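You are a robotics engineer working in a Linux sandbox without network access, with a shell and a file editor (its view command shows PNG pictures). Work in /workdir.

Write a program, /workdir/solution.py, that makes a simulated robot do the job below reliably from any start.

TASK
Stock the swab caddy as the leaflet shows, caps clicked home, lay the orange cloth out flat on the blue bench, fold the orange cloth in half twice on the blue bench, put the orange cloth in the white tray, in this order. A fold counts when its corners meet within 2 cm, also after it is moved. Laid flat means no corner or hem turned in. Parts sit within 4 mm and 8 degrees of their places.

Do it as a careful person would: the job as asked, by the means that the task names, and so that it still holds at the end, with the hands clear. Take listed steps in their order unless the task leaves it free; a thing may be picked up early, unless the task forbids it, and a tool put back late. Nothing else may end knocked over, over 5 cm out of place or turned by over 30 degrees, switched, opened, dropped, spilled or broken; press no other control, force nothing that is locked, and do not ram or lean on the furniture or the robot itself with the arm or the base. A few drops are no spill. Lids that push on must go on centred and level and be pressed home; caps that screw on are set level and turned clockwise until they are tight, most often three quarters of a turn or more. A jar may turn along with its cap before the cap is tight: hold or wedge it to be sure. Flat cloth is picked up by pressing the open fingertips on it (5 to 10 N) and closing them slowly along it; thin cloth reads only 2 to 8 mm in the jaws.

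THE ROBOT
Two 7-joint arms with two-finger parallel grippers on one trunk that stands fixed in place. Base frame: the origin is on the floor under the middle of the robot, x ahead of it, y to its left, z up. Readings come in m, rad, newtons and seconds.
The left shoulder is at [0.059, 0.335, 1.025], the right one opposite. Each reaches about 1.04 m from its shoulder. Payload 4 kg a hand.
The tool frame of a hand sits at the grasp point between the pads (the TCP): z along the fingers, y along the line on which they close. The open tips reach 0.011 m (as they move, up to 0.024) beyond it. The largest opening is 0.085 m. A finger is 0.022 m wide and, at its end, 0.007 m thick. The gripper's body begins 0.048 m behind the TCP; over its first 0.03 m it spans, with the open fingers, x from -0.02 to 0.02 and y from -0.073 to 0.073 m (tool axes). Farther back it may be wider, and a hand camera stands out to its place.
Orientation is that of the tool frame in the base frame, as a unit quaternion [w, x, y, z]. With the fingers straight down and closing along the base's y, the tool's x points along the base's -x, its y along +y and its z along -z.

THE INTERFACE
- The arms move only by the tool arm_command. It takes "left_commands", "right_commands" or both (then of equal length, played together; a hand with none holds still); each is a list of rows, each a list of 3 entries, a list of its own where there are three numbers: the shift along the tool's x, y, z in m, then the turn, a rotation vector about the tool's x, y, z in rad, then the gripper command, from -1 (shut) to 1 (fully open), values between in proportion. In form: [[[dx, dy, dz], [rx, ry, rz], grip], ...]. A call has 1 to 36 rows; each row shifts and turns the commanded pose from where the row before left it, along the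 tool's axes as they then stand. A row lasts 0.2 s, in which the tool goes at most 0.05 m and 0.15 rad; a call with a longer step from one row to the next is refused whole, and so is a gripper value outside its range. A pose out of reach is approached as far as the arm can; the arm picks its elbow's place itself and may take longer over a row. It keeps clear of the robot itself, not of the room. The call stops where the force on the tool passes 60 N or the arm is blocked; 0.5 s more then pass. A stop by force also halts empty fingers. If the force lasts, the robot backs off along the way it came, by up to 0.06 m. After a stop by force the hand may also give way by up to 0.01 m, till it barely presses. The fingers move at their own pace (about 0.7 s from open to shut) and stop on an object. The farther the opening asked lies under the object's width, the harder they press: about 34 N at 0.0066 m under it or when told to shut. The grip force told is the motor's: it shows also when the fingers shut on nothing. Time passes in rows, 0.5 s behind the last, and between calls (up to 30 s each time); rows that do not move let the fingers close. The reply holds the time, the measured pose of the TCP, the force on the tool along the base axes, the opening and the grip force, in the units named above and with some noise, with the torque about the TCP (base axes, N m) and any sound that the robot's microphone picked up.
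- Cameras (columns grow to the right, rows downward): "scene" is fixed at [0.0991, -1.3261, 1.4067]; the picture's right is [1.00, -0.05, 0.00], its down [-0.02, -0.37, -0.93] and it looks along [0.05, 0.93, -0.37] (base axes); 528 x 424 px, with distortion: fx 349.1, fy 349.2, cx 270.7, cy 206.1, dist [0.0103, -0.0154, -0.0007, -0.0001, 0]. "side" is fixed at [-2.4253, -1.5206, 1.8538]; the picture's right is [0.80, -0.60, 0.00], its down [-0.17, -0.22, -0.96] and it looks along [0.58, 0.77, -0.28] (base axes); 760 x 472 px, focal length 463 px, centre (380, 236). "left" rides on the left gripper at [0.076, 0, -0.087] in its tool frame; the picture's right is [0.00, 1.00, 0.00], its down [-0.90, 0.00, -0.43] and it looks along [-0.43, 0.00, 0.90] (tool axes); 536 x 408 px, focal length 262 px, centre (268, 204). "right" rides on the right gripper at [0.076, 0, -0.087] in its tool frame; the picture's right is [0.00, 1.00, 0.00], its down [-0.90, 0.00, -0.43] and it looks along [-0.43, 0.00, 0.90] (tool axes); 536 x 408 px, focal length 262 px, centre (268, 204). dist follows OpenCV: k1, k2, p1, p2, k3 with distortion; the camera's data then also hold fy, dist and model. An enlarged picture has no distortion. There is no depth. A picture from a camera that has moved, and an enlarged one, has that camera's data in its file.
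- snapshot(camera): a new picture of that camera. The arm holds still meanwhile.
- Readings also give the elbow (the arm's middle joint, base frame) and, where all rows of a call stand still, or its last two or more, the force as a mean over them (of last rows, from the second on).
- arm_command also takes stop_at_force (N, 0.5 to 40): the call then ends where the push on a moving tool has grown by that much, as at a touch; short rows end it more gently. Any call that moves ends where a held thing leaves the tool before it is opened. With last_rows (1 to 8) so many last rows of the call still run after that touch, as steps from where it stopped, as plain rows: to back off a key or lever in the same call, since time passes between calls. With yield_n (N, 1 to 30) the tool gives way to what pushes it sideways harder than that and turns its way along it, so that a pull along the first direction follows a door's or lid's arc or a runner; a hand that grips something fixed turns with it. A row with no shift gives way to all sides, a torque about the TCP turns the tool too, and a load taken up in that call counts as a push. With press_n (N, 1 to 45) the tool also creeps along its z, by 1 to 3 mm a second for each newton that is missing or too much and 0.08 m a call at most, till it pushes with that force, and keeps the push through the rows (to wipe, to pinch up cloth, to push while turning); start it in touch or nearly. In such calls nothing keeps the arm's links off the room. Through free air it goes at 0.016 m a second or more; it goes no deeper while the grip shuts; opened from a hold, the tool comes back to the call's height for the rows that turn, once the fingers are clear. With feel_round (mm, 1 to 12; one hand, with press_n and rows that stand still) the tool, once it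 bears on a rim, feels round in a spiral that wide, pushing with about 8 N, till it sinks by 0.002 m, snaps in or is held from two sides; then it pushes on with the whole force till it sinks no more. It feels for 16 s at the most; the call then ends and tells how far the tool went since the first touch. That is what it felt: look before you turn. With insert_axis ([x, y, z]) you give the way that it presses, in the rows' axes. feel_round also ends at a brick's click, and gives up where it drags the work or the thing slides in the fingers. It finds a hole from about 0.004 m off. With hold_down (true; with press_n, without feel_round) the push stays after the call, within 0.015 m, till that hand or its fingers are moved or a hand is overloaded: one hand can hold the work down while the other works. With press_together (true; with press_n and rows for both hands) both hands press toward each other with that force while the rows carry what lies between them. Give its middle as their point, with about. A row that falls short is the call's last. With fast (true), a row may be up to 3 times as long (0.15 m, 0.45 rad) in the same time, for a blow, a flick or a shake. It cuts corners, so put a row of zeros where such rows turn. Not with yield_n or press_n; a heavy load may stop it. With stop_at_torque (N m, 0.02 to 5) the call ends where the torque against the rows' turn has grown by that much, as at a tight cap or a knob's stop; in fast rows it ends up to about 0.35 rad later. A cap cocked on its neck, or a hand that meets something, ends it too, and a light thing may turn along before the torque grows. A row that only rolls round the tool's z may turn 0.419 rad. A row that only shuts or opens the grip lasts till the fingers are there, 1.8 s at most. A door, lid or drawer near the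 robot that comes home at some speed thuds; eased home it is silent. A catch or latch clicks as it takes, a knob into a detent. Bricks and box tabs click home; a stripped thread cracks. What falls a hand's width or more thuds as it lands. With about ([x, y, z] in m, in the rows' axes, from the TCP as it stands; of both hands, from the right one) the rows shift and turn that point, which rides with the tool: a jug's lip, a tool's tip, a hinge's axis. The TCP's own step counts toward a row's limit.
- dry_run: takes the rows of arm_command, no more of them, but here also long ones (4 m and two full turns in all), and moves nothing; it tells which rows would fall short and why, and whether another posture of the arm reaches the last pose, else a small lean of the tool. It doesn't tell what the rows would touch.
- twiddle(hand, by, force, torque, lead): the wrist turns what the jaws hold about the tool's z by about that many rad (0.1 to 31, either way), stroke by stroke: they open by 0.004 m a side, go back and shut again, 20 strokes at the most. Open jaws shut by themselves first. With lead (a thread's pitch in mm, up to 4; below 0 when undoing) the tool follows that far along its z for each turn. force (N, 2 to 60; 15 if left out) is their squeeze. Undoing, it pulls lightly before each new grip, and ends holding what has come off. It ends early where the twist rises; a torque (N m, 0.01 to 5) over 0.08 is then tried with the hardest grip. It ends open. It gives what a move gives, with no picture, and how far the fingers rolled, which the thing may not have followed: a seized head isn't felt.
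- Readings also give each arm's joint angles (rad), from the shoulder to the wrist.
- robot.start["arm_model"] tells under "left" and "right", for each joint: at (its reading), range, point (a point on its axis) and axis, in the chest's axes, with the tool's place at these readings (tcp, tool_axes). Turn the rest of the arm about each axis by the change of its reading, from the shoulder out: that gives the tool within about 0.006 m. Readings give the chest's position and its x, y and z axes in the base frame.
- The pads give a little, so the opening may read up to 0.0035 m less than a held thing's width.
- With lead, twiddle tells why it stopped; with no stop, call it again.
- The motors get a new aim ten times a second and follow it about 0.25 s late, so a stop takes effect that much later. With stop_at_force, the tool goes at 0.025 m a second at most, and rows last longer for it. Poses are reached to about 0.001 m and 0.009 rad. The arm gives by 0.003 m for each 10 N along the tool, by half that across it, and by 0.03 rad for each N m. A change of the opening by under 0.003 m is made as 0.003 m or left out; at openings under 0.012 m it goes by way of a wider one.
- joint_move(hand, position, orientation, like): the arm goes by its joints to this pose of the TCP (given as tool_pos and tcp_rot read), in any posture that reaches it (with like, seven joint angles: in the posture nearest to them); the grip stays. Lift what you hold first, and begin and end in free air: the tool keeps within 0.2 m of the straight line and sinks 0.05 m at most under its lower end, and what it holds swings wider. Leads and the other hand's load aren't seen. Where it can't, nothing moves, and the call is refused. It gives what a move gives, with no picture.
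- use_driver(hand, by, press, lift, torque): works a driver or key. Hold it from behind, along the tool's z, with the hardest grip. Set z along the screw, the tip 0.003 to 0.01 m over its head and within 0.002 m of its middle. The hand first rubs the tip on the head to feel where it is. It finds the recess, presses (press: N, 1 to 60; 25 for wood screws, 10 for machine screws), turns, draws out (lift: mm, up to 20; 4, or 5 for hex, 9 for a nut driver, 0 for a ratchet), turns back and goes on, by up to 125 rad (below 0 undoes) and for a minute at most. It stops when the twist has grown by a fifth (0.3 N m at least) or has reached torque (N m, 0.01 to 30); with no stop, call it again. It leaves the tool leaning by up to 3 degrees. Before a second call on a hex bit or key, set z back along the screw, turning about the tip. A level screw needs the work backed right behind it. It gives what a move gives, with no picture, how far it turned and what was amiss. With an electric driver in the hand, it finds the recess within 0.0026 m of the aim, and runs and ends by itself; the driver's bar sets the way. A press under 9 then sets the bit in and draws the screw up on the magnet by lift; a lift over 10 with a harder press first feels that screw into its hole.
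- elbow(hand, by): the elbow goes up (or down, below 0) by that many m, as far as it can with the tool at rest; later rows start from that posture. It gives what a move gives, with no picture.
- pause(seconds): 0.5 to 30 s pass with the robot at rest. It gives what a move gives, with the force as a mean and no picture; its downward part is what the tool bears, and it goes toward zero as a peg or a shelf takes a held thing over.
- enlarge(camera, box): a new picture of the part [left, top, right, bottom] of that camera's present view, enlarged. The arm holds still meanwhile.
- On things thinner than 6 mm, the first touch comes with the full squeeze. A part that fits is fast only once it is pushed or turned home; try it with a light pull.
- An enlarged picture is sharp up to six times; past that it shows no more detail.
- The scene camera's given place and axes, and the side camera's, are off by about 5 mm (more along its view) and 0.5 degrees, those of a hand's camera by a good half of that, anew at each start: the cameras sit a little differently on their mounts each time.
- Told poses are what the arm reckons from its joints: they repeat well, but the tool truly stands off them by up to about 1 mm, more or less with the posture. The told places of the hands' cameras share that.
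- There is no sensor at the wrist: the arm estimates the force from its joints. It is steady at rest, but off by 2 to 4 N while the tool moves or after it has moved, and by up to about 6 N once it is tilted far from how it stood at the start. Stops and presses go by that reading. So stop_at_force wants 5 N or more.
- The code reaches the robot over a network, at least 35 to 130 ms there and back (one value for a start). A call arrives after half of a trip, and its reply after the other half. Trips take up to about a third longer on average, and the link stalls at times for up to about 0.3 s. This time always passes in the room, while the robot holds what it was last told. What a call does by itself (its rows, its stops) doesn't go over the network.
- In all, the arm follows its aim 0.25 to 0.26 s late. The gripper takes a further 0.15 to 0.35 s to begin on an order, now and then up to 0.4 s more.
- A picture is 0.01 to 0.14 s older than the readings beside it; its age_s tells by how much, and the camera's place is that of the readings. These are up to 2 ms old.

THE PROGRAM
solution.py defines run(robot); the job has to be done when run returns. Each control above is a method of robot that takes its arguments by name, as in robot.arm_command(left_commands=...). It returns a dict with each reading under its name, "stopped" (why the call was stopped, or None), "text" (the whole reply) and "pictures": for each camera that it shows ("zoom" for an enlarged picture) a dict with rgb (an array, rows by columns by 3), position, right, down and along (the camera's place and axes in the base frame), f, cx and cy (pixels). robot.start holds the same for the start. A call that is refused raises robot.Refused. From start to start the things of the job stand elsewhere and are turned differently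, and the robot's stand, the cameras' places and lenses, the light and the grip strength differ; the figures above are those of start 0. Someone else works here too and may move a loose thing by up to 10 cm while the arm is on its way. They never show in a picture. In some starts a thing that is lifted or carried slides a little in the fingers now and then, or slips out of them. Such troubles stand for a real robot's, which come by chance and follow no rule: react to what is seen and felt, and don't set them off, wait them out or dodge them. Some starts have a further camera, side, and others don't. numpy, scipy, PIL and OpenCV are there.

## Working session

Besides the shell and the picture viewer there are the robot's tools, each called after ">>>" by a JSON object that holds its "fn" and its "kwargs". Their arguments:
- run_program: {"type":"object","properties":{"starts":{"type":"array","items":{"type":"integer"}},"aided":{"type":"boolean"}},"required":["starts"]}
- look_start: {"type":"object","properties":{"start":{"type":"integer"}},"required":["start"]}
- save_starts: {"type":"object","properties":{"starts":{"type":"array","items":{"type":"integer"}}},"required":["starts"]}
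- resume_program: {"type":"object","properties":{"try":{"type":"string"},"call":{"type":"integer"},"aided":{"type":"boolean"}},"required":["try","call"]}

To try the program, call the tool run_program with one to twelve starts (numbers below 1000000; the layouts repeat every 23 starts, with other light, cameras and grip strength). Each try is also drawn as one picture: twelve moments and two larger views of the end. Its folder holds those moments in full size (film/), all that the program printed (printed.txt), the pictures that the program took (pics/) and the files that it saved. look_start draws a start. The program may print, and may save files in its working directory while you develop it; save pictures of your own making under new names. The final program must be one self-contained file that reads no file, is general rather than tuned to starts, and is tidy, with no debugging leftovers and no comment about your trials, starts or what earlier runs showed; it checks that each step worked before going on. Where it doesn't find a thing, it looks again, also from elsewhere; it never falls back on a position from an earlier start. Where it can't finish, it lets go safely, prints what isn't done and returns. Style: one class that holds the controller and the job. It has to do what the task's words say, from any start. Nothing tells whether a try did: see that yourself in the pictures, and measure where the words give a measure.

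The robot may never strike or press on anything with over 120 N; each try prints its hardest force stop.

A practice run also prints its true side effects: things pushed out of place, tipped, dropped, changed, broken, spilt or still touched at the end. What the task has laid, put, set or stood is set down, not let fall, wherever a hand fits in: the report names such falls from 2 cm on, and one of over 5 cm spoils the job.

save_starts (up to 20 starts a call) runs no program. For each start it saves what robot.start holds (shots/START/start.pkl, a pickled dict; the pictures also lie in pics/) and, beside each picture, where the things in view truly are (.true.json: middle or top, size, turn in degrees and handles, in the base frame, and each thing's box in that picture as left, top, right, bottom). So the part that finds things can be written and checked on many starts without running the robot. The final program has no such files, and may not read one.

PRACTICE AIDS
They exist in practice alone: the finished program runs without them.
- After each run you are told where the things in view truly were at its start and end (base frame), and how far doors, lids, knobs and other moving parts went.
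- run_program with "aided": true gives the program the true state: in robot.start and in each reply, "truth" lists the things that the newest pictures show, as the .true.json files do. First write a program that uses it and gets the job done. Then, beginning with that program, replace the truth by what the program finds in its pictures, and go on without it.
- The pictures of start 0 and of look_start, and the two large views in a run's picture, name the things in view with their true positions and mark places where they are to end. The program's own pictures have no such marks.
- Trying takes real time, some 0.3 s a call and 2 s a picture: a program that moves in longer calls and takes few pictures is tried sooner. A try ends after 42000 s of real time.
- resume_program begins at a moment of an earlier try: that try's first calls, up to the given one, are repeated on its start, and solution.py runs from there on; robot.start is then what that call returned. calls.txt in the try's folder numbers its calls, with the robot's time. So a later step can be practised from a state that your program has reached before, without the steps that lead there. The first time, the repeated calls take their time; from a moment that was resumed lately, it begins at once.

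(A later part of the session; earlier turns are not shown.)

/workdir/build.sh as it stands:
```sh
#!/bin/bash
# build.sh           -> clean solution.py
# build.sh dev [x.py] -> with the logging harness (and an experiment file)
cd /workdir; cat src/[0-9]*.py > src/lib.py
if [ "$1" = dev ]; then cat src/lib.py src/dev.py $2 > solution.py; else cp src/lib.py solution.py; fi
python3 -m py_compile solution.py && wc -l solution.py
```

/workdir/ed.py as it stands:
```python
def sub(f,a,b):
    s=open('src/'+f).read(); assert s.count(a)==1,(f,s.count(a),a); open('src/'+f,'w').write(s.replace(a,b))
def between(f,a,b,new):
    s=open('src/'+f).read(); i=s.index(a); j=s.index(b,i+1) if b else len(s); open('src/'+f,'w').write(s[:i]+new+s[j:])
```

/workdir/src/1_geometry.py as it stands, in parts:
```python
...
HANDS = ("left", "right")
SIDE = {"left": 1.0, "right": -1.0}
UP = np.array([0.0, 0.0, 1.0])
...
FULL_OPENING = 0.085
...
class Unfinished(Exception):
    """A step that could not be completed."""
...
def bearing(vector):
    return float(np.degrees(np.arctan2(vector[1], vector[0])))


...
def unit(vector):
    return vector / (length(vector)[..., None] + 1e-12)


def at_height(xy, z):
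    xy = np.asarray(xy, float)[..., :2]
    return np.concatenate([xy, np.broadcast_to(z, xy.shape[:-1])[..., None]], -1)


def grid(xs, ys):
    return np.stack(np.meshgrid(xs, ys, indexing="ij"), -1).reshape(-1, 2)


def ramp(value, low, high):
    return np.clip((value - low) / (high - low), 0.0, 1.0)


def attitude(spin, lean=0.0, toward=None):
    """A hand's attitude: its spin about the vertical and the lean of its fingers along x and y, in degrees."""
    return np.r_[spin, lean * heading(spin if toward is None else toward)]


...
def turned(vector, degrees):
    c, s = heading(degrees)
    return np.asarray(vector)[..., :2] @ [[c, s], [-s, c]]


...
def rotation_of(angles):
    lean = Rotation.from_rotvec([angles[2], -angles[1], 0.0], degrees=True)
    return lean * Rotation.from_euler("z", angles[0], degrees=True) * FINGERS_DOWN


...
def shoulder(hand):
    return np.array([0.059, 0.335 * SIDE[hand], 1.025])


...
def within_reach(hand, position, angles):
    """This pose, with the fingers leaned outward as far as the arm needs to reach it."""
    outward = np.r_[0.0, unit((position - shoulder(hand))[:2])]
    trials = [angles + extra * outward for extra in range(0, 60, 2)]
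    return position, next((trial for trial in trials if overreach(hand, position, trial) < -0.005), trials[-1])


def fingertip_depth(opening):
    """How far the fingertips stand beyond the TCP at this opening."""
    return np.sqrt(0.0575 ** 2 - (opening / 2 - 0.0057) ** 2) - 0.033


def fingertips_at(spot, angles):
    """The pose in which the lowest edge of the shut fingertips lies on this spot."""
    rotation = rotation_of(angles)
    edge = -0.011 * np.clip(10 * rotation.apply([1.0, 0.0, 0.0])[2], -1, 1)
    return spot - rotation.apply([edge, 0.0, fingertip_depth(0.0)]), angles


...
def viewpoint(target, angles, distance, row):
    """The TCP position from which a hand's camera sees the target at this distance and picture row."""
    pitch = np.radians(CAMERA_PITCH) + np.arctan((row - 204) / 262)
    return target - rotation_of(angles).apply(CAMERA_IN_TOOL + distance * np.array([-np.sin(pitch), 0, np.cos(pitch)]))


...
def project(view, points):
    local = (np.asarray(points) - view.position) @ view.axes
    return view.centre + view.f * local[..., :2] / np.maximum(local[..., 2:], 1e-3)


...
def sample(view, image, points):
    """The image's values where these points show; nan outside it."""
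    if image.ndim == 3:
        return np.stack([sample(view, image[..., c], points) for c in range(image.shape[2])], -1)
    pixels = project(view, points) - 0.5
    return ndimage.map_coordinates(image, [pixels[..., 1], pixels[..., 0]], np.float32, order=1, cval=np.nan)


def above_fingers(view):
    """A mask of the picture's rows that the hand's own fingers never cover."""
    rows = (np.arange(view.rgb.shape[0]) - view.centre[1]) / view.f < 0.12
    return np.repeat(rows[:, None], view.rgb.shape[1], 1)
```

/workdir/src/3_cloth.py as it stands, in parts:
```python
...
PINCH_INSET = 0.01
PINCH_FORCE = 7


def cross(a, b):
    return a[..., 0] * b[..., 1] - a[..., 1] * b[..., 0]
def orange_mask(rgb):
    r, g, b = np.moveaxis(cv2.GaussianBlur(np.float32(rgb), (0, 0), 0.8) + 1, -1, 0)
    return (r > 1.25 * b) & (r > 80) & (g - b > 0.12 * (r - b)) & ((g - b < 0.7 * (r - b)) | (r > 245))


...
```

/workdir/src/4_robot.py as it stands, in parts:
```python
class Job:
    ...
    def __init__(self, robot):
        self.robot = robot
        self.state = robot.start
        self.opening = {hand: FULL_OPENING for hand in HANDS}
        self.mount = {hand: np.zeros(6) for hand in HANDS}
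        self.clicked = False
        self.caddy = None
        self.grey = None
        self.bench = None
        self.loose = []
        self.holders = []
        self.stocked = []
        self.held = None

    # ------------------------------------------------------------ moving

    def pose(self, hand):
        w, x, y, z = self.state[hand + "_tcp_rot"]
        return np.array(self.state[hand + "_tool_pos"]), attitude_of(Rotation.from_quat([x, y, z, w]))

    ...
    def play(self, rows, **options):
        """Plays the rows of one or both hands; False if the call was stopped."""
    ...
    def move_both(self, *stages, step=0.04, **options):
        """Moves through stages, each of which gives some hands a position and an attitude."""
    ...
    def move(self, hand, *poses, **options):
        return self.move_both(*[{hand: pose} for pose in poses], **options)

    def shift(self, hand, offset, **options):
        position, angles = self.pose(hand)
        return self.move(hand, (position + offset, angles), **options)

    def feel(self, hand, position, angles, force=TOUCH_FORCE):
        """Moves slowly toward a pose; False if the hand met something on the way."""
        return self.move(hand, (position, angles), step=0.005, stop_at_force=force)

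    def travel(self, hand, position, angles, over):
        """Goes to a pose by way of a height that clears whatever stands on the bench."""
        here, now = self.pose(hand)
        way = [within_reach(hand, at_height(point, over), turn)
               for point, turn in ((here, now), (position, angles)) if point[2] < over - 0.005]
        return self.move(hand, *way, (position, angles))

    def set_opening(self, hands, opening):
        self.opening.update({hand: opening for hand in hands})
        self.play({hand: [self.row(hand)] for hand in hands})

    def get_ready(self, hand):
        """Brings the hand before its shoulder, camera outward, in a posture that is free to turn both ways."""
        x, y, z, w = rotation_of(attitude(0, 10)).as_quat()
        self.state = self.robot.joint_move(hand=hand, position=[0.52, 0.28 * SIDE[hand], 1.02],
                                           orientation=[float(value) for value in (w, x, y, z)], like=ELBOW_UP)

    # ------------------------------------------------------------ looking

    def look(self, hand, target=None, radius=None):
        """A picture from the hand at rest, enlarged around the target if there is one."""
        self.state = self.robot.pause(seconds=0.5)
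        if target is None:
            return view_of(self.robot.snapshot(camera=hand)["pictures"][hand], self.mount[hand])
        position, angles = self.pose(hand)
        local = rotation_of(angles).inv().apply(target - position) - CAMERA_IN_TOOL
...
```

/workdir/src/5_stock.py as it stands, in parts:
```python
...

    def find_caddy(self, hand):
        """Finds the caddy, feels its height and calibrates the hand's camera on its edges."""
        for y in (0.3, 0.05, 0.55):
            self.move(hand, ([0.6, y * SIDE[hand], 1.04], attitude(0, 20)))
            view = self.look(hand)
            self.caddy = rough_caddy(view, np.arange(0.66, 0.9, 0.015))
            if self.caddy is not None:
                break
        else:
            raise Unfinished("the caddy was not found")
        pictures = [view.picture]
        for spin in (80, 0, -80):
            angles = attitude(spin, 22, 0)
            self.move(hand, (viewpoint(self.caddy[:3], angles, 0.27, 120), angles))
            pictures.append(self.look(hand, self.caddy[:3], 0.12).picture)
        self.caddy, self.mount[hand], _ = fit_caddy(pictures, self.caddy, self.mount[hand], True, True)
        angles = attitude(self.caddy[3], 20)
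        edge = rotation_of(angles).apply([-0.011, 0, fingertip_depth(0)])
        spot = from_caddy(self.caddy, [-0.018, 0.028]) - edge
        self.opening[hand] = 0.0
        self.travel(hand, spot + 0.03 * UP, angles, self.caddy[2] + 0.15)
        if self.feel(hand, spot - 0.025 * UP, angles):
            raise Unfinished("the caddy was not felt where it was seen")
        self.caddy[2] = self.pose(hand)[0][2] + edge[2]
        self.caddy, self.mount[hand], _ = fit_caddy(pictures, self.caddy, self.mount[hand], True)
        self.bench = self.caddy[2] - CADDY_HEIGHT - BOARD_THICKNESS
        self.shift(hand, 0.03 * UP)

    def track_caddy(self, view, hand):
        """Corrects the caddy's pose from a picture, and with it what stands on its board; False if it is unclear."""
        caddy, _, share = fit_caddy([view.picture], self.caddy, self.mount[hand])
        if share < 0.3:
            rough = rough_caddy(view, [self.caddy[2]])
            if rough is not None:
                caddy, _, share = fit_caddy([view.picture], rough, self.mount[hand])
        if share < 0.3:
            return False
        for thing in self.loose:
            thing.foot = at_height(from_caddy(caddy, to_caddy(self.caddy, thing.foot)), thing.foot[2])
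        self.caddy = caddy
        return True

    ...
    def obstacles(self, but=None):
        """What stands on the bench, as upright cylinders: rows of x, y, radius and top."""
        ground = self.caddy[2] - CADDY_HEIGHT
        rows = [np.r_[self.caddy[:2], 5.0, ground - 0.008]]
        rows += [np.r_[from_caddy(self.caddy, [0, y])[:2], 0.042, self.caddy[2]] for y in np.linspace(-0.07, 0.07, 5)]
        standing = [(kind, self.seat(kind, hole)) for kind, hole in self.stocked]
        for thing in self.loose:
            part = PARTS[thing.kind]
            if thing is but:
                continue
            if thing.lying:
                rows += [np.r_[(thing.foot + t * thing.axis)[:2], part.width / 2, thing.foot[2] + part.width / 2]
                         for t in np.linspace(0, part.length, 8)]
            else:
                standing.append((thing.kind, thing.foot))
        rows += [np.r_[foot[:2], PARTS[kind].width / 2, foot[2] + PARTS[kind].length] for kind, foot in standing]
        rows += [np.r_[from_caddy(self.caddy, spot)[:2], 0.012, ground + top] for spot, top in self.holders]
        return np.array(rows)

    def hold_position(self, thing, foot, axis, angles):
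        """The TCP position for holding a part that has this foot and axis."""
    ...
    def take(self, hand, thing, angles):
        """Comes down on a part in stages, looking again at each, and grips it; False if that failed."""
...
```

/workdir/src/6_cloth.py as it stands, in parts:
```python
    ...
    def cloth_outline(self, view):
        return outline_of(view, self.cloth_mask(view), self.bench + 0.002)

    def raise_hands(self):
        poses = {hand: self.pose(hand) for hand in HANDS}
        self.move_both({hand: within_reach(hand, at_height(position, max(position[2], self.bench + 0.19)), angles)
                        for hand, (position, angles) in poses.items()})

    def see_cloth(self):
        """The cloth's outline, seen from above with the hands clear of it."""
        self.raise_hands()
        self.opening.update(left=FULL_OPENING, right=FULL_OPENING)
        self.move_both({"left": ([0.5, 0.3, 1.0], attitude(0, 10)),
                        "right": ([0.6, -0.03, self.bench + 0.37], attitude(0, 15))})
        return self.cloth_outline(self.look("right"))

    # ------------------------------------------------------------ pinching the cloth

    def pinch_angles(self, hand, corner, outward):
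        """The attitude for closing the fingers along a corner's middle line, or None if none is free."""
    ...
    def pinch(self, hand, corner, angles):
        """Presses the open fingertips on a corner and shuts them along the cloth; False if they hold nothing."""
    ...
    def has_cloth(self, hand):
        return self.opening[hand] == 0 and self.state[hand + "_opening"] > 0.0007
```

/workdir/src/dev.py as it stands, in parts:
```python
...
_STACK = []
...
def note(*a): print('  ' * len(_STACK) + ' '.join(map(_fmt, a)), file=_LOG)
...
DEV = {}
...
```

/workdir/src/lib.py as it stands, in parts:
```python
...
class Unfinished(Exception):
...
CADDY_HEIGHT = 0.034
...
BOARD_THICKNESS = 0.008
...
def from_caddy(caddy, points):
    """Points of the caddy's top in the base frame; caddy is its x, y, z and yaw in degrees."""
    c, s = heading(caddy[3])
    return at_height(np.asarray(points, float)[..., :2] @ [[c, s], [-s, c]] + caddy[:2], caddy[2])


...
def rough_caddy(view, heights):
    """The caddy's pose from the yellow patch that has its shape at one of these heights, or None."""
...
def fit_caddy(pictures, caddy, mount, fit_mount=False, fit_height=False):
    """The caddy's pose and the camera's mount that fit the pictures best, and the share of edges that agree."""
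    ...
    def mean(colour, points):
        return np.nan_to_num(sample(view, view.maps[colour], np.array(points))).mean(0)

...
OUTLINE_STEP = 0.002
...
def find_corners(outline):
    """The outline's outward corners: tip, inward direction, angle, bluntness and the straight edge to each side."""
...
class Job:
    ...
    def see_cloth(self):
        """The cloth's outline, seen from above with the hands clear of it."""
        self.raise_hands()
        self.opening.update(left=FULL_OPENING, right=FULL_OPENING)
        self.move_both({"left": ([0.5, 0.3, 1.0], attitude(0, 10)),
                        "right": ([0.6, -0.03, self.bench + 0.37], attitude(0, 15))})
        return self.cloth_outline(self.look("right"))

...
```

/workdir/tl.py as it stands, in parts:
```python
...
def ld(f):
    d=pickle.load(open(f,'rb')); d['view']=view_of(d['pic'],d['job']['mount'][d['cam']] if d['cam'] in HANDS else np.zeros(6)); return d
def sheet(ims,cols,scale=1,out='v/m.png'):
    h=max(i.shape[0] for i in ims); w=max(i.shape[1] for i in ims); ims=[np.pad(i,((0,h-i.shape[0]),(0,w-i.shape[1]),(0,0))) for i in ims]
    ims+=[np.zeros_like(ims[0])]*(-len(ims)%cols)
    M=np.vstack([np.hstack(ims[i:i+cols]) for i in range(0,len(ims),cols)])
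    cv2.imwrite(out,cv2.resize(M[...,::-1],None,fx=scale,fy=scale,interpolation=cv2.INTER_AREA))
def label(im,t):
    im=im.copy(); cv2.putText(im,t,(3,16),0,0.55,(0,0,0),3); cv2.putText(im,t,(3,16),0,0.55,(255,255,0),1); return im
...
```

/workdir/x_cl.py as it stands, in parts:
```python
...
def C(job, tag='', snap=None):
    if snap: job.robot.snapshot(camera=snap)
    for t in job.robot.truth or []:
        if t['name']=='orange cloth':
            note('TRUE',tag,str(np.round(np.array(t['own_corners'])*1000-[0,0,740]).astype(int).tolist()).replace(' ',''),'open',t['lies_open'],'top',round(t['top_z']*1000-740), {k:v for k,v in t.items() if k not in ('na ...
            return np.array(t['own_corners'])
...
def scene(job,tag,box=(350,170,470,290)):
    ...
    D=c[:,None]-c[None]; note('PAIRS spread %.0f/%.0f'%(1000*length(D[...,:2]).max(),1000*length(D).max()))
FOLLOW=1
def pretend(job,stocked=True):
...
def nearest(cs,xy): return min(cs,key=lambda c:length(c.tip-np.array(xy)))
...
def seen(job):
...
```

View /workdir/v/m.png

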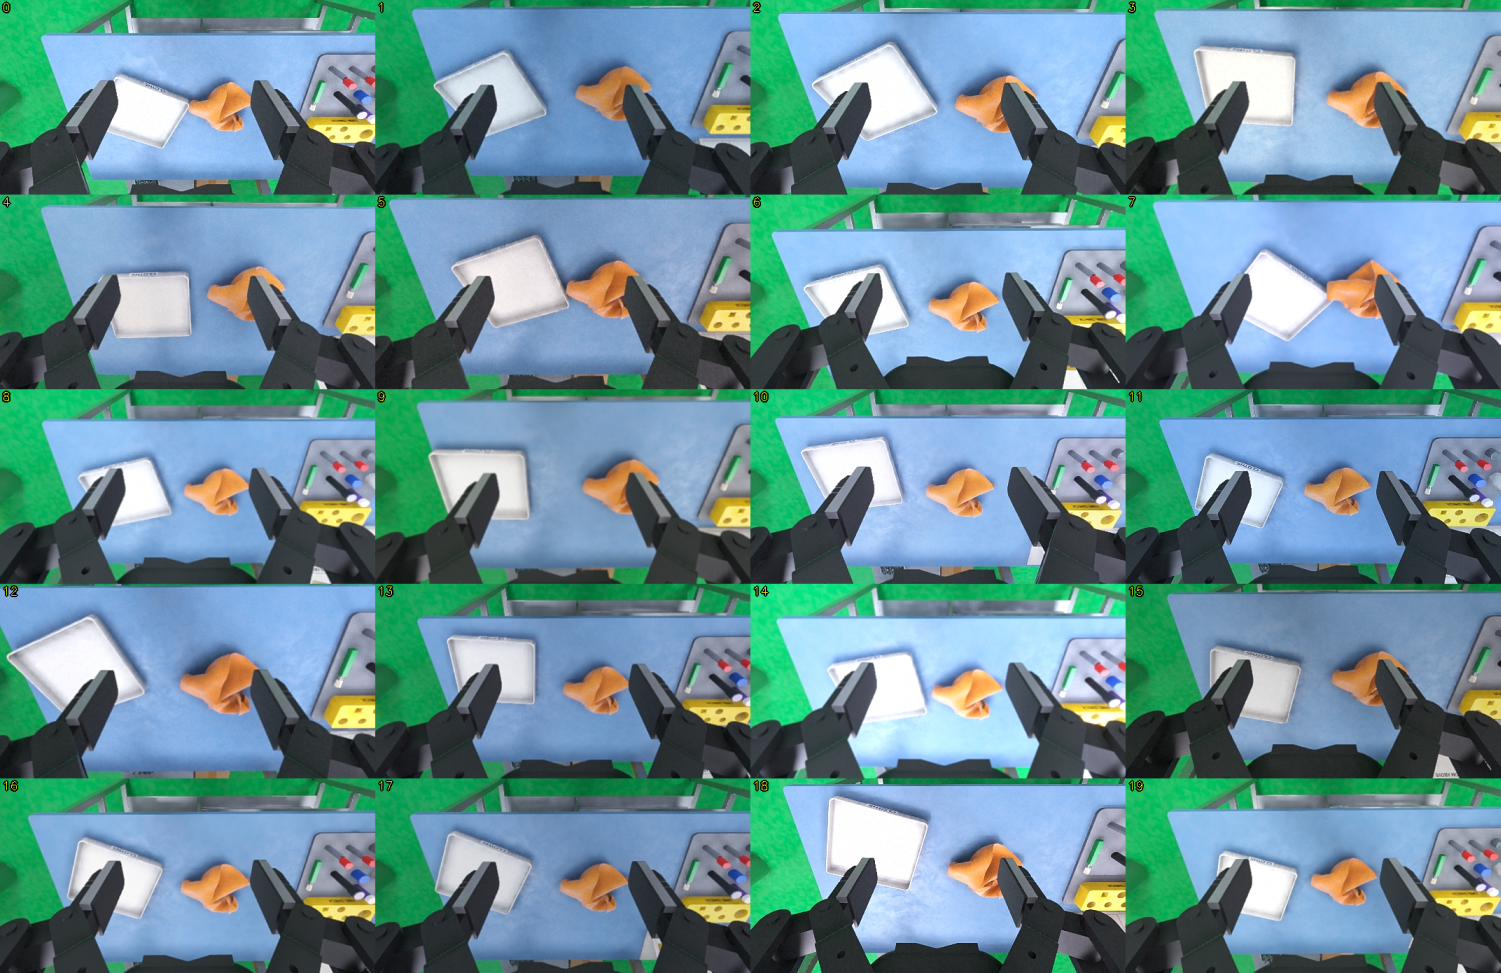

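```bash
cd /workdir && python3 - <<'E'
from ed import *
between('5_stock.py','    def find_caddy(','    def track_caddy(','''    def find_caddy(self, hand):
        """Finds the caddy, feels its height and calibrates the hand's camera on its edges."""
        for y in (0.3, 0.05, 0.55):
            self.move(hand, ([0.6, y * SIDE[hand], 1.04], attitude(0, 20)))
            view = self.look(hand)
            self.caddy = rough_caddy(view, np.arange(0.66, 0.9, 0.015))
            if self.caddy is not None:
                break
        else:
            raise Unfinished("the caddy was not found")
        pictures = [view.picture] + self.circle_caddy(hand, 22)
        self.caddy, self.mount[hand], _ = fit_caddy(pictures, self.caddy, self.mount[hand], True, True)
        angles = attitude(self.caddy[3], 20)
        edge = rotation_of(angles).apply([-0.011, 0, fingertip_depth(0)])
        spot = from_caddy(self.caddy, [-0.018, 0.028]) - edge
        self.opening[hand] = 0.0
        self.travel(hand, spot + 0.03 * UP, angles, self.caddy[2] + 0.15)
        if self.feel(hand, spot - 0.025 * UP, angles):
            raise Unfinished("the caddy was not felt where it was seen")
        self.caddy[2] = self.pose(hand)[0][2] + edge[2]
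        self.caddy, self.mount[hand], _ = fit_caddy(pictures, self.caddy, self.mount[hand], True)
        self.bench = self.caddy[2] - CADDY_HEIGHT - BOARD_THICKNESS
        self.shift(hand, 0.03 * UP)

    def circle_caddy(self, hand, lean):
        """Three pictures of the caddy, between which the hand turns its camera round."""
        toward = bearing(self.caddy[:3] - shoulder(hand))
        pictures = []
        for spin in (80, 0, -80):
            angles = attitude(toward + SIDE[hand] * spin, lean, toward)
            self.move(hand, (viewpoint(self.caddy[:3], angles, 0.27, 120), angles))
            pictures.append(self.look(hand, self.caddy[:3], 0.12).picture)
        return pictures

    def calibrate(self, hand):
        """Calibrates a further hand's camera on the caddy."""
        _, mount, share = fit_caddy(self.circle_caddy(hand, 36), self.caddy, self.mount[hand], True)
        if share > 0.3:
            self.mount[hand] = mount
        self.park(hand)

''')
sub('4_robot.py','''    # ------------------------------------------------------------ looking''','''    def park(self, *hands):
        """Takes the hands up and back before their shoulders."""
        poses = {hand: self.pose(hand) for hand in hands}
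        self.move_both({hand: within_reach(hand, at_height(position, max(position[2], self.bench + 0.19)), angles)
                        for hand, (position, angles) in poses.items()},
                       {hand: ([0.48, 0.34 * SIDE[hand], 1.0], attitude(0, 10)) for hand in hands})

    # ------------------------------------------------------------ looking''')
E
cat > x1.py <<'E'
def main(job):
    for h in HANDS: job.get_ready(h)
    job.find_caddy('left'); job.park('left'); job.calibrate('right'); note('NOTE mount',job.mount['left']*1000,job.mount['right']*1000,job.caddy)
    job.see_cloth()
    job.move('right',([0.6,-0.3,1.08],attitude(0,15))); _STACK.append('tray'); job.look('right'); _STACK.pop()
DEV.update(main=main)
E
./build.sh dev "x_cl.py x1.py"
```

```text
1210 solution.py
```

>>> {"fn": "run_program", "kwargs": {"starts": [0,1,7,14,18,12], "aided": true}}

```text
start 0: the program ran to its end; ended at 69 s after 35 calls; force stops 0; side effects: none; picture: runs/033_start0/film.png
truly, at the start (base frame, m): alcohol spray middle [0.685, 0.375, 0.799], turned -90.0 degrees; swab tube middle [0.6, 0.375, 0.785], turned -90.0 degrees; swab tube middle [0.6, 0.325, 0.785], turned -90.0 degrees; inspection torch middle [0.685, 0.25, 0.79], turned -90.0 degrees; die brush middle [0.689, 0.19, 0.754], turned -90.0 degrees; test strip vial middle [0.733, 0.33, 0.776], turned -90.0 degrees; spray cap middle [0.685, 0.312, 0.762], turned -90.0 degrees; test swab middle [0.599, 0.258, 0.786], turned -90.0 degrees; test swab middle [0.602, 0.204, 0.786], turned -90.0 degrees; orange cloth middle [0.745, -0.081, 0.76], its own corners [[0.823, -0.037, 0.741], [0.801, -0.12, 0.741], [0.777, -0.109, 0.786], [0.709, 0.019, 0.741]], 24% lying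 open; blue bench top [0.81, 0.05, 0.74], turned -90.0 degrees; white tray top [0.756, -0.316, 0.744], turned -116.0 degrees; caddy board middle [0.71, 0.29, 0.769], turned -90.0 degrees; swab caddy middle [0.81, 0.29, 0.765], turned -90.0 degrees
truly, at the end (base frame, m): alcohol spray middle [0.685, 0.375, 0.799], turned -90.0 degrees; swab tube middle [0.6, 0.375, 0.785], turned -90.0 degrees; swab tube middle [0.6, 0.325, 0.785], turned -90.0 degrees; inspection torch middle [0.685, 0.25, 0.79], turned -90.0 degrees; die brush middle [0.689, 0.19, 0.754], turned -90.0 degrees; test strip vial middle [0.733, 0.33, 0.776], turned -90.0 degrees; spray cap middle [0.685, 0.312, 0.762], turned -90.0 degrees; test swab middle [0.599, 0.258, 0.786], turned -90.0 degrees; test swab middle [0.602, 0.204, 0.786], turned -90.0 degrees; orange cloth middle [0.745, -0.081, 0.76], its own corners [[0.823, -0.037, 0.741], [0.801, -0.12, 0.741], [0.777, -0.109, 0.786], [0.709, 0.019, 0.741]], 24% lying open; blue bench top [0.81, 0.05, 0.74], turned -90.0 degrees; white tray top [0.756, -0.316, 0.744], turned -116.0 degrees; caddy board middle [0.71, 0.29, 0.769], turned -90.0 degrees; cloth tray middle [0.756, -0.316, 0.752], turned -116.0 degrees; swab caddy middle [0.81, 0.29, 0.765], turned -90.0 degrees
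truly, parts that move: pink mailer left inner wall turns from 90 (shut) to 0 (open) degrees: 0 at the start, 0 to 0 on the way, 0 at the end; pink mailer left outer wall turns from 90 (shut) to 0 (open) degrees: -0 at the start, -0 to -0 on the way, -0 at the end

start 1: the program ran to its end; ended at 72 s after 35 calls; force stops 0; side effects: none; picture: runs/033_start1/film.png
truly, at the start (base frame, m): alcohol spray middle [0.685, 0.375, 0.799], turned -90.0 degrees; swab tube middle [0.6, 0.375, 0.785], turned -90.0 degrees; swab tube middle [0.6, 0.325, 0.785], turned -90.0 degrees; inspection torch middle [0.685, 0.25, 0.79], turned -90.0 degrees; die brush middle [0.689, 0.19, 0.754], turned -90.0 degrees; test strip vial middle [0.733, 0.33, 0.776], turned -90.0 degrees; spray cap middle [0.685, 0.312, 0.762], turned -90.0 degrees; test swab middle [0.6, 0.257, 0.786], turned -90.0 degrees; test swab middle [0.603, 0.204, 0.786], turned -90.0 degrees; orange cloth middle [0.745, -0.082, 0.76], its own corners [[0.823, -0.037, 0.741], [0.801, -0.12, 0.741], [0.777, -0.111, 0.785], [0.708, 0.019, 0.741]], 24% lying open; blue bench top [0.81, 0.05, 0.74], turned -90.0 degrees; white tray top [0.743, -0.4, 0.744], turned -65.0 degrees; caddy board middle [0.71, 0.29, 0.769], turned -90.0 degrees; swab caddy middle [0.81, 0.29, 0.765], turned -90.0 degrees; cloth tray middle [0.743, -0.4, 0.752], turned -65.0 degrees
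truly, at the end (base frame, m): alcohol spray middle [0.685, 0.375, 0.799], turned -90.0 degrees; swab tube middle [0.6, 0.375, 0.785], turned -90.0 degrees; swab tube middle [0.6, 0.325, 0.785], turned -90.0 degrees; inspection torch middle [0.685, 0.25, 0.79], turned -90.0 degrees; die brush middle [0.689, 0.19, 0.754], turned -90.0 degrees; test strip vial middle [0.733, 0.33, 0.776], turned -90.0 degrees; spray cap middle [0.685, 0.312, 0.762], turned -90.0 degrees; test swab middle [0.6, 0.257, 0.786], turned -90.0 degrees; test swab middle [0.603, 0.204, 0.786], turned -90.0 degrees; orange cloth middle [0.745, -0.082, 0.76], its own corners [[0.823, -0.037, 0.741], [0.801, -0.12, 0.741], [0.777, -0.111, 0.785], [0.708, 0.019, 0.741]], 24% lying open; blue bench top [0.81, 0.05, 0.74], turned -90.0 degrees; white tray top [0.743, -0.4, 0.744], turned -65.0 degrees; caddy board middle [0.71, 0.29, 0.769], turned -90.0 degrees; cloth tray middle [0.743, -0.4, 0.752], turned -65.0 degrees; swab caddy middle [0.81, 0.29, 0.765], turned -90.0 degrees
truly, parts that move: pink mailer front wall turns from 90 (shut) to 0 (open) degrees: 0 at the start, 0 to 0 on the way, 0 at the end

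start 7: the program ran to its end; ended at 67 s after 35 calls; force stops 0; side effects: none; picture: runs/033_start7/film.png
truly, at the start (base frame, m): alcohol spray middle [0.685, 0.375, 0.799], turned -90.0 degrees; swab tube middle [0.6, 0.375, 0.785], turned -90.0 degrees; swab tube middle [0.6, 0.325, 0.785], turned -90.0 degrees; inspection torch middle [0.685, 0.25, 0.79], turned -90.0 degrees; die brush middle [0.689, 0.19, 0.754], turned -90.0 degrees; test strip vial middle [0.733, 0.33, 0.776], turned -90.0 degrees; spray cap middle [0.685, 0.312, 0.762], turned -90.0 degrees; orange cloth middle [0.744, -0.082, 0.761], its own corners [[0.823, -0.037, 0.741], [0.801, -0.122, 0.741], [0.766, -0.117, 0.79], [0.71, 0.017, 0.744]], 22% lying open; blue bench top [0.81, 0.05, 0.74], turned -90.0 degrees; white tray top [0.764, -0.3, 0.744], turned -129.0 degrees; cloth tray middle [0.764, -0.3, 0.752], turned -129.0 degrees
truly, at the end (base frame, m): alcohol spray middle [0.685, 0.375, 0.799], turned -90.0 degrees; swab tube middle [0.6, 0.375, 0.785], turned -90.0 degrees; swab tube middle [0.6, 0.325, 0.785], turned -90.0 degrees; inspection torch middle [0.685, 0.25, 0.79], turned -90.0 degrees; die brush middle [0.689, 0.19, 0.754], turned -90.0 degrees; test strip vial middle [0.733, 0.33, 0.776], turned -90.0 degrees; spray cap middle [0.685, 0.312, 0.762], turned -90.0 degrees; test swab middle [0.6, 0.257, 0.786], turned -90.0 degrees; test swab middle [0.603, 0.204, 0.786], turned -90.0 degrees; orange cloth middle [0.744, -0.082, 0.761], its own corners [[0.823, -0.037, 0.741], [0.801, -0.122, 0.741], [0.766, -0.117, 0.79], [0.71, 0.017, 0.744]], 22% lying open; blue bench top [0.81, 0.05, 0.74], turned -90.0 degrees; white tray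 top [0.764, -0.3, 0.744], turned -129.0 degrees; caddy board middle [0.71, 0.29, 0.769], turned -90.0 degrees; cloth tray middle [0.764, -0.3, 0.752], turned -129.0 degrees; swab caddy middle [0.81, 0.29, 0.765], turned -90.0 degrees

start 14: the program ran to its end; ended at 67 s after 35 calls; force stops 0; side effects: none; picture: runs/033_start14/film.png
truly, at the start (base frame, m): alcohol spray middle [0.685, 0.375, 0.799], turned -90.0 degrees; swab tube middle [0.6, 0.375, 0.785], turned -90.0 degrees; swab tube middle [0.6, 0.325, 0.785], turned -90.0 degrees; inspection torch middle [0.685, 0.25, 0.79], turned -90.0 degrees; die brush middle [0.689, 0.19, 0.754], turned -90.0 degrees; test strip vial middle [0.733, 0.33, 0.776], turned -90.0 degrees; spray cap middle [0.685, 0.312, 0.762], turned -90.0 degrees; test swab middle [0.599, 0.258, 0.786], turned -90.0 degrees; test swab middle [0.602, 0.204, 0.786], turned -90.0 degrees; orange cloth middle [0.745, -0.081, 0.76], its own corners [[0.823, -0.037, 0.741], [0.801, -0.12, 0.741], [0.777, -0.111, 0.785], [0.708, 0.019, 0.741]], 24% lying open; blue bench top [0.81, 0.05, 0.74], turned -90.0 degrees; white tray top [0.718, -0.321, 0.744], turned -79.0 degrees
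truly, at the end (base frame, m): alcohol spray middle [0.685, 0.375, 0.799], turned -90.0 degrees; swab tube middle [0.6, 0.375, 0.785], turned -90.0 degrees; swab tube middle [0.6, 0.325, 0.785], turned -90.0 degrees; inspection torch middle [0.685, 0.25, 0.79], turned -90.0 degrees; die brush middle [0.689, 0.19, 0.754], turned -90.0 degrees; test strip vial middle [0.733, 0.33, 0.776], turned -90.0 degrees; spray cap middle [0.685, 0.312, 0.762], turned -90.0 degrees; test swab middle [0.599, 0.258, 0.786], turned -90.0 degrees; test swab middle [0.602, 0.204, 0.786], turned -90.0 degrees; orange cloth middle [0.745, -0.081, 0.76], its own corners [[0.823, -0.037, 0.741], [0.801, -0.12, 0.741], [0.777, -0.111, 0.785], [0.708, 0.019, 0.741]], 24% lying open; blue bench top [0.81, 0.05, 0.74], turned -90.0 degrees; white tray top [0.718, -0.321, 0.744], turned -79.0 degrees; caddy board middle [0.71, 0.29, 0.769], turned -90.0 degrees; cloth tray middle [0.718, -0.321, 0.752], turned -79.0 degrees; swab caddy middle [0.81, 0.29, 0.765], turned -90.0 degrees
truly, parts that move: pink mailer left inner wall turns from 90 (shut) to 0 (open) degrees: 0 at the start, 0 to 0 on the way, 0 at the end; pink mailer left outer wall turns from 90 (shut) to 0 (open) degrees: -0 at the start, -0 to -0 on the way, -0 at the end

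start 18: the program ran to its end; ended at 64 s after 35 calls; force stops 0; side effects: none; picture: runs/033_start18/film.png
truly, at the start (base frame, m): alcohol spray middle [0.685, 0.375, 0.799], turned -90.0 degrees; swab tube middle [0.6, 0.375, 0.785], turned -90.0 degrees; swab tube middle [0.6, 0.325, 0.785], turned -90.0 degrees; inspection torch middle [0.685, 0.25, 0.79], turned -90.0 degrees; die brush middle [0.689, 0.19, 0.754], turned -90.0 degrees; test strip vial middle [0.733, 0.33, 0.776], turned -90.0 degrees; spray cap middle [0.685, 0.312, 0.762], turned -90.0 degrees; test swab middle [0.603, 0.204, 0.786], turned -90.0 degrees; orange cloth middle [0.745, -0.082, 0.76], its own corners [[0.823, -0.037, 0.741], [0.801, -0.12, 0.741], [0.777, -0.111, 0.785], [0.708, 0.019, 0.741]], 24% lying open; blue bench top [0.81, 0.05, 0.74], turned -90.0 degrees; white tray top [0.66, -0.36, 0.744], turned -107.0 degrees; cloth tray middle [0.66, -0.36, 0.752], turned -107.0 degrees
truly, at the end (base frame, m): alcohol spray middle [0.685, 0.375, 0.799], turned -90.0 degrees; swab tube middle [0.6, 0.375, 0.785], turned -90.0 degrees; swab tube middle [0.6, 0.325, 0.785], turned -90.0 degrees; inspection torch middle [0.685, 0.25, 0.79], turned -90.0 degrees; die brush middle [0.689, 0.19, 0.754], turned -90.0 degrees; test strip vial middle [0.733, 0.33, 0.776], turned -90.0 degrees; spray cap middle [0.685, 0.312, 0.762], turned -90.0 degrees; test swab middle [0.6, 0.257, 0.786], turned -90.0 degrees; test swab middle [0.603, 0.204, 0.786], turned -90.0 degrees; orange cloth middle [0.745, -0.082, 0.76], its own corners [[0.823, -0.037, 0.741], [0.801, -0.12, 0.741], [0.777, -0.111, 0.785], [0.708, 0.019, 0.741]], 24% lying open;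 blue bench top [0.81, 0.05, 0.74], turned -90.0 degrees; white tray top [0.66, -0.36, 0.744], turned -107.0 degrees; caddy board middle [0.71, 0.29, 0.769], turned -90.0 degrees; cloth tray middle [0.66, -0.36, 0.752], turned -107.0 degrees; swab caddy middle [0.81, 0.29, 0.765], turned -90.0 degrees

start 12: the program ran to its end; ended at 69 s after 35 calls; force stops 0; side effects: none; picture: runs/033_start12/film.png
truly, at the start (base frame, m): alcohol spray middle [0.685, 0.375, 0.799], turned -90.0 degrees; swab tube middle [0.6, 0.375, 0.785], turned -90.0 degrees; swab tube middle [0.6, 0.325, 0.785], turned -90.0 degrees; inspection torch middle [0.685, 0.25, 0.79], turned -90.0 degrees; die brush middle [0.689, 0.19, 0.754], turned -90.0 degrees; test strip vial middle [0.733, 0.33, 0.776], turned -90.0 degrees; spray cap middle [0.685, 0.312, 0.762], turned -90.0 degrees; test swab middle [0.6, 0.257, 0.786], turned -90.0 degrees; test swab middle [0.603, 0.204, 0.786], turned -90.0 degrees; orange cloth middle [0.745, -0.082, 0.76], its own corners [[0.823, -0.037, 0.741], [0.801, -0.12, 0.741], [0.777, -0.111, 0.785], [0.708, 0.019, 0.741]], 24% lying open; blue bench top [0.81, 0.05, 0.74], turned -90.0 degrees; white tray top [0.697, -0.402, 0.744], turned -66.0 degrees; caddy board middle [0.71, 0.29, 0.769], turned -90.0 degrees; cloth tray middle [0.697, -0.402, 0.752], turned -66.0 degrees; swab caddy middle [0.81, 0.29, 0.765], turned -90.0 degrees
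truly, at the end (base frame, m): alcohol spray middle [0.685, 0.375, 0.799], turned -90.0 degrees; swab tube middle [0.6, 0.375, 0.785], turned -90.0 degrees; swab tube middle [0.6, 0.325, 0.785], turned -90.0 degrees; inspection torch middle [0.685, 0.25, 0.79], turned -90.0 degrees; die brush middle [0.689, 0.19, 0.754], turned -90.0 degrees; test strip vial middle [0.733, 0.33, 0.776], turned -90.0 degrees; spray cap middle [0.685, 0.312, 0.762], turned -90.0 degrees; test swab middle [0.6, 0.257, 0.786], turned -90.0 degrees; test swab middle [0.603, 0.204, 0.786], turned -90.0 degrees; orange cloth middle [0.745, -0.082, 0.76], its own corners [[0.823, -0.037, 0.741], [0.801, -0.12, 0.741], [0.777, -0.111, 0.785], [0.708, 0.019, 0.741]], 24% lying open; blue bench top [0.81, 0.05, 0.74], turned -90.0 degrees; white tray top [0.697, -0.402, 0.744], turned -66.0 degrees; caddy board middle [0.71, 0.29, 0.769], turned -90.0 degrees; cloth tray middle [0.697, -0.402, 0.752], turned -66.0 degrees; swab caddy middle [0.81, 0.29, 0.765], turned -90.0 degrees
truly, parts that move: pink mailer left inner wall turns from 90 (shut) to 0 (open) degrees: 0 at the start, 0 to 0 on the way, 0 at the end; pink mailer left outer wall turns from 90 (shut) to 0 (open) degrees: -0 at the start, -0 to -0 on the way, -0 at the end; pink mailer front wall turns from 90 (shut) to 0 (open) degrees: 0 at the start, 0 to 0 on the way, 0 at the end
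```

```bash
cd /workdir && grep -h -E "NOTE|= fit_caddy" runs/033*/log.txt | grep -B1 NOTE | cut -c1-220; cat >> src/3_cloth.py <<'E'

def find_tray(view, bench):
    """The tray's pose (x, y, height of its rim and yaw) where the picture shows it pale on blue, or None."""
    r, _, b = np.moveaxis(np.float32(view.rgb) + 1, -1, 0)
    tint = np.where(above_fingers(view) & ~orange_mask(view.rgb), r / b, np.nan)
    step, z = 0.003, bench + TRAY_HEIGHT
    xs, ys, ticks = np.arange(0.4, 1.1, step), np.arange(-0.7, 0.1, step), step * np.arange(-60, 61)
    plan = sample(view, tint, at_height(grid(xs, ys), z)).reshape(len(xs), -1)
    blue = np.nanpercentile(plan, 30)
    pale = np.float32(np.nan_to_num(2 * ramp((plan - blue) / (1 - blue), 0.35, 0.65) - 1))
    best_score, best = 0.45, None
    for yaw in np.arange(0, 180, 3):
        beyond = (np.abs(turned(grid(ticks, ticks), -yaw)) - TRAY_HALF).max(1).reshape(len(ticks), -1)
        kernel = np.float32(-np.sign(beyond) * (np.abs(beyond) < 0.012))
        scores = cv2.filter2D(pale, -1, kernel / np.abs(kernel).sum(), borderType=cv2.BORDER_CONSTANT)
        row, column = np.unravel_index(scores.argmax(), scores.shape)
        if scores.max() > best_score:
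            best_score, best = scores.max(), np.array([xs[row], ys[column], z, yaw])
    return best

E
python3 - <<'E'
from ed import *
sub('3_cloth.py','PINCH_FORCE = 7\n','PINCH_FORCE = 7\nTRAY_HALF = (0.11, 0.105)\nTRAY_HEIGHT = 0.025\n')
E
./build.sh >/dev/null; cat > t.py <<'E'
from tl import *
np.set_printoptions(precision=3)
ims=[]
for f in sorted(glob.glob('runs/033*/*_tray.pkl')+glob.glob('runs/033*/*see_cloth.pkl')):
    d=ld(f); v=d['view']; t0=time.time(); t=find_tray(v,0.74); tr=[x for x in d['truth'] if x['name']=='white tray'][0]
    print(f[9:],t,tr['top'],tr['yaw']%180,round(time.time()-t0,2)); im=v.rgb.copy()
    if t is not None: cv2.polylines(im,[np.int32(project(v,from_caddy(t,np.array([[1,1],[1,-1],[-1,-1],[-1,1]])*TRAY_HALF)))],True,(255,0,0),1)
    for x in d['truth']:
        for q in x.get('own_corners',[]): cv2.circle(im,np.int32(project(v,q)),2,(0,0,255),-1)
    ims.append(label(im[:260],f[9:]))
sheet(ims,3,0.9)
E
python3 t.py
```

```text
  = fit_caddy (True) ([ 0.81    0.2886  0.7814 -0.0038], [ 0.0016  0.0021  0.0041  0.0009  0.0029 -0.0001], 0.9906)
NOTE mount [ 0.9259 -0.0272 -0.9833  4.5161  0.1665  0.5647] [ 1.5853  2.0742  4.1228  0.9221  2.8607 -0.0833] [0.8107 0.2897 0.7814 0.1422]
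--
  = fit_caddy (True) ([0.8073 0.2872 0.7822 0.1505], [ 0.0022  0.0003 -0.0051  0.0013 -0.0007  0.0003], 0.9919)
NOTE mount [ 0.9361  2.7082  0.4414  0.7083 -1.5652 -0.5301] [ 2.1672  0.2726 -5.0959  1.3258 -0.6722  0.3283] [ 0.8103  0.2889  0.7822 -0.3021]
--
  = fit_caddy (True) ([0.8121 0.2888 0.7816 0.0518], [ 0.002  -0.0013  0.0054  0.0001  0.0021  0.0008], 0.9933)
NOTE mount [-0.4193 -2.8336  4.2402 -0.3869 -0.0146  1.0581] [ 1.9827 -1.2775  5.3644  0.0633  2.143   0.7989] [ 0.8111  0.2903  0.7816 -0.0663]
--
  = fit_caddy (True) ([0.8094 0.2918 0.7815 0.127 ], [-0.0018  0.0018  0.0017 -0.0038 -0.0028 -0.0001], 0.9798)
NOTE mount [-1.9986 -1.6858  0.3454 -0.8195 -0.4382  0.4519] [-1.7813  1.7877  1.6564 -3.7951 -2.7682 -0.063 ] [ 0.811   0.29    0.7815 -0.1017]
--
  = fit_caddy (True) ([0.8103 0.2888 0.7821 0.0297], [ 0.0002  0.0005 -0.0079  0.0002  0.0002 -0.0004], 0.9906)
NOTE mount [-1.4642  2.2348 -3.3782  2.6413  0.7986  0.7805] [ 0.1933  0.5417 -7.9277  0.2465  0.1904 -0.3704] [0.8103 0.2893 0.7821 0.1041]
--
  = fit_caddy (True) ([0.8088 0.2892 0.7802 0.0608], [-0.0001  0.0016 -0.0061  0.0001 -0.0043  0.    ], 0.9879)
NOTE mount [0.6164 2.7395 2.5517 5.7999 6.6728 0.5967] [-0.1286  1.6168 -6.0501  0.1301 -4.2504  0.0222] [ 0.8097  0.2899  0.7802 -0.4687]
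start0/0032_see_cloth.pkl [ 0.754 -0.316  0.765 66.   ] [0.756, -0.316, 0.744] 64.0 0.24
start0/0035_tray.pkl [ 0.754 -0.316  0.765 66.   ] [0.756, -0.316, 0.744] 64.0 0.23
start1/0032_see_cloth.pkl [  0.739  -0.397   0.765 114.   ] [0.743, -0.4, 0.744] 115.0 0.23
start1/0035_tray.pkl [  0.739  -0.4     0.765 114.   ] [0.743, -0.4, 0.744] 115.0 0.22
start12/0032_see_cloth.pkl [  0.697  -0.397   0.765 114.   ] [0.697, -0.402, 0.744] 114.0 0.22
start12/0035_tray.pkl [  0.7    -0.403   0.765 114.   ] [0.697, -0.402, 0.744] 114.0 0.22
start14/0032_see_cloth.pkl [  0.718  -0.316   0.765 102.   ] [0.718, -0.321, 0.744] 101.0 0.23
start14/0035_tray.pkl [  0.718  -0.319   0.765 102.   ] [0.718, -0.321, 0.744] 101.0 0.23
start18/0032_see_cloth.pkl [ 0.661 -0.358  0.765 72.   ] [0.66, -0.36, 0.744] 73.0 0.23
start18/0035_tray.pkl [ 0.661 -0.361  0.765 72.   ] [0.66, -0.36, 0.744] 73.0 0.22
start7/0032_see_cloth.pkl [ 0.763 -0.301  0.765 51.   ] [0.764, -0.3, 0.744] 51.0 0.22
start7/0035_tray.pkl [ 0.763 -0.301  0.765 51.   ] [0.764, -0.3, 0.744] 51.0 0.22
```

View /workdir/v/m.png

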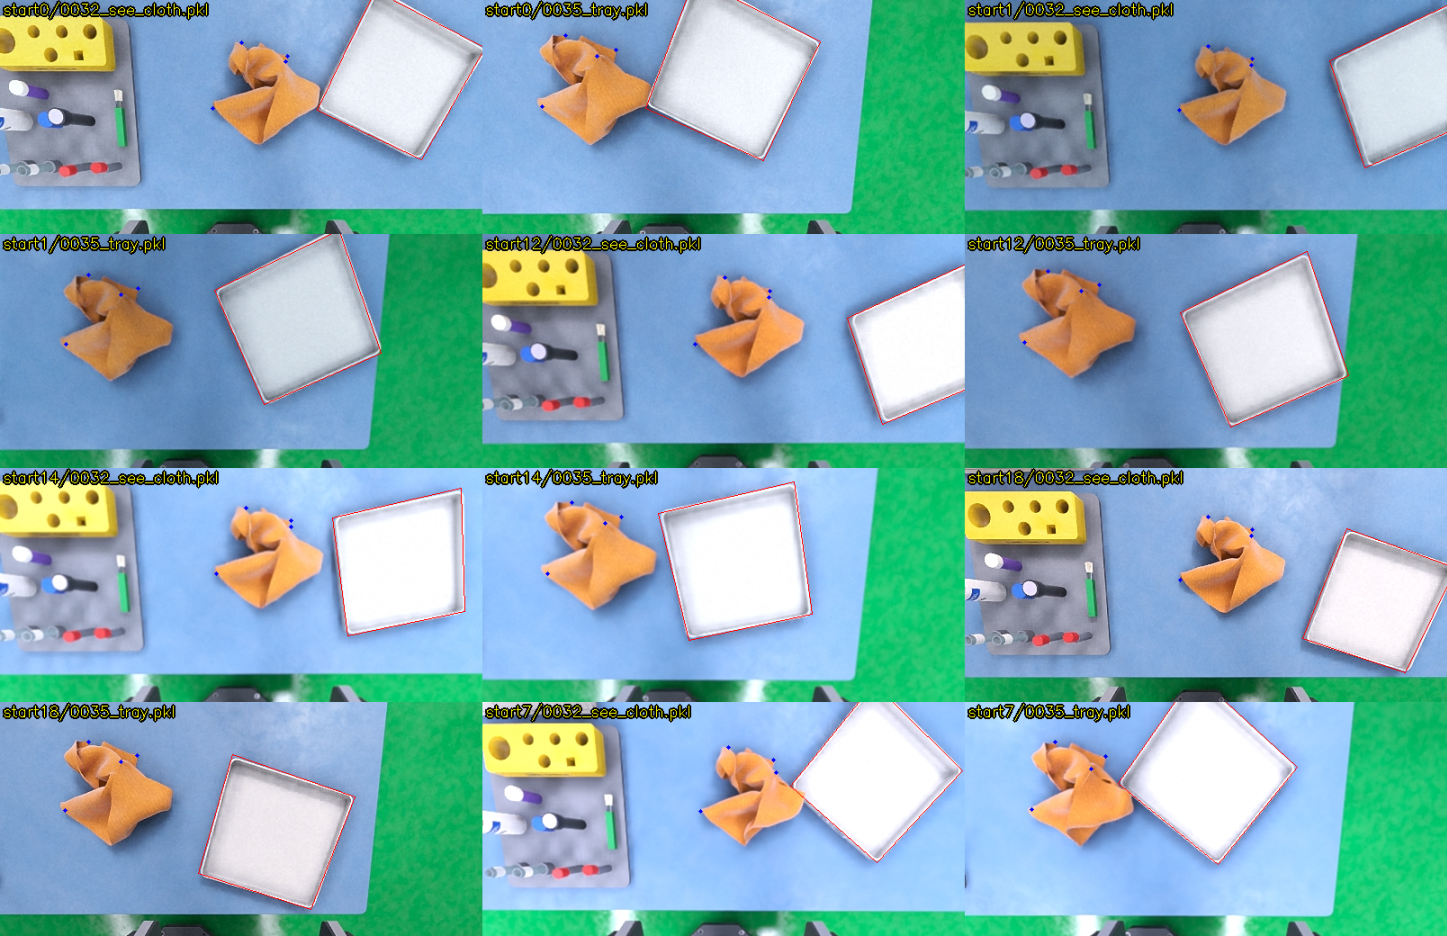

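```bash
cd /workdir && python3 - <<'E'
from ed import *
sub('4_robot.py','        self.held = None\n','        self.held = None\n        self.tray = None\n')
sub('5_stock.py','''        return np.array(rows)

    def hold_position''','''        if self.tray is not None:
            rim = grid(*[np.linspace(-1, 1, 15)] * 2)
            rows += [np.r_[x, y, 0.003, z] for x, y, z in from_caddy(self.tray, rim[np.abs(rim).max(1) == 1] * TRAY_HALF)]
        return np.array(rows)

    def hold_position''')
between('6_cloth.py','    def raise_hands(','    # ------------------------------------------------------------ pinching','''    def see_cloth(self):
        """The cloth's outline, seen from above with the hands clear of it; the tray is noted on the way."""
        self.opening.update(left=FULL_OPENING, right=FULL_OPENING)
        self.park("left", "right")
        self.move("right", ([0.6, -0.03, self.bench + 0.37], attitude(0, 15)))
        view = self.look("right")
        tray = find_tray(view, self.bench)
        self.tray = self.tray if tray is None else tray
        return self.cloth_outline(view)

''')
sub('6_cloth.py','''return self.opening[hand] == 0 and self.state[hand + "_opening"] > 0.0007''','''return self.opening[hand] == 0 and 0.0007 < self.state[hand + "_opening"] < 0.014''')
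E
cat >> x_cl.py <<'E'
def side_hem(o,c,way,d):
    i=c.index+way*int(d/OUTLINE_STEP); P=np.take(o,i+np.arange(-6,7),0,mode='wrap'); t=unit(P[-1]-P[0])
    return SimpleNamespace(tip=P.mean(0),inward=turned(t,90))
def pinch_plain(job,hand,c,an,w=0.036,inset=0.01,follow=0):
    job.opening[hand]=w; p,_=fingertips_at(at_height(c.tip+inset*c.inward,job.bench),an)
    job.move(hand,within_reach(hand,p+0.1*UP,an),(p+0.04*UP,an)); job.move(hand,(p+0.003*UP,an),step=0.02)
    rows=[job.row(hand)]*2; inward=rotation_of(an).inv().apply(at_height(c.inward,0.0))
    for job.opening[hand] in np.linspace(w,0,10)[1:]: rows.append(job.row(hand,inward*w/18*follow))
    if not job.play({hand:rows+[job.row(hand)]*2},press_n=7): job.set_opening([hand],0.0)
    note('NOTE pinched',hand,job.state[hand+'_opening']); return job.has_cloth(hand)
def trail(job,h):
    s=SIDE[h]; p,a=job.pose(h); a0=attitude(a[0])
    job.move(h,within_reach(h,p+0.15*UP,a0),within_reach(h,np.array([0.64,-0.1*s,job.bench+0.46]),a0),step=0.025); scene(job,'hang',(330,90,480,270))
    job.move(h,within_reach(h,np.array([0.64,-0.07*s,job.bench+0.40]),a0),within_reach(h,np.array([0.65,0.23*s,job.bench+0.17]),a0),step=0.02); scene(job,'trail',(330,120,480,270))
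def look_down(job,h,target,tag='see_cloth',d=0.3):
    a=attitude(0,15); job.move(h,(viewpoint(np.array(target),a,d,130),a)); _STACK.append(tag); v=job.look(h); _STACK.pop(); C(job,tag); return job.cloth_outline(v)
E
sed -i 's/^FOLLOW=1/FOLLOW=0/' x_cl.py
cat > x1.py <<'E'
def main(job):
    pretend(job,False)
    for h in HANDS: job.get_ready(h)
    o,cs=seen(job); A=nearest(cs,(0.72,0.02)); job.park('right')
    an=job.pinch_angles('left',A,True); note('NOTE an',an)
    job.pinch('left',A,an); C(job,'pinched','left'); trail(job,'left')
    o=look_down(job,'right',[0.65,-0.04,0.74]); cs=find_corners(o); T=min(cs,key=lambda c:c.tip[1]); note('NOTE tip',T)
DEV.update(main=main)
E
./build.sh dev "x_cl.py x1.py"
```

```text
1251 solution.py
```

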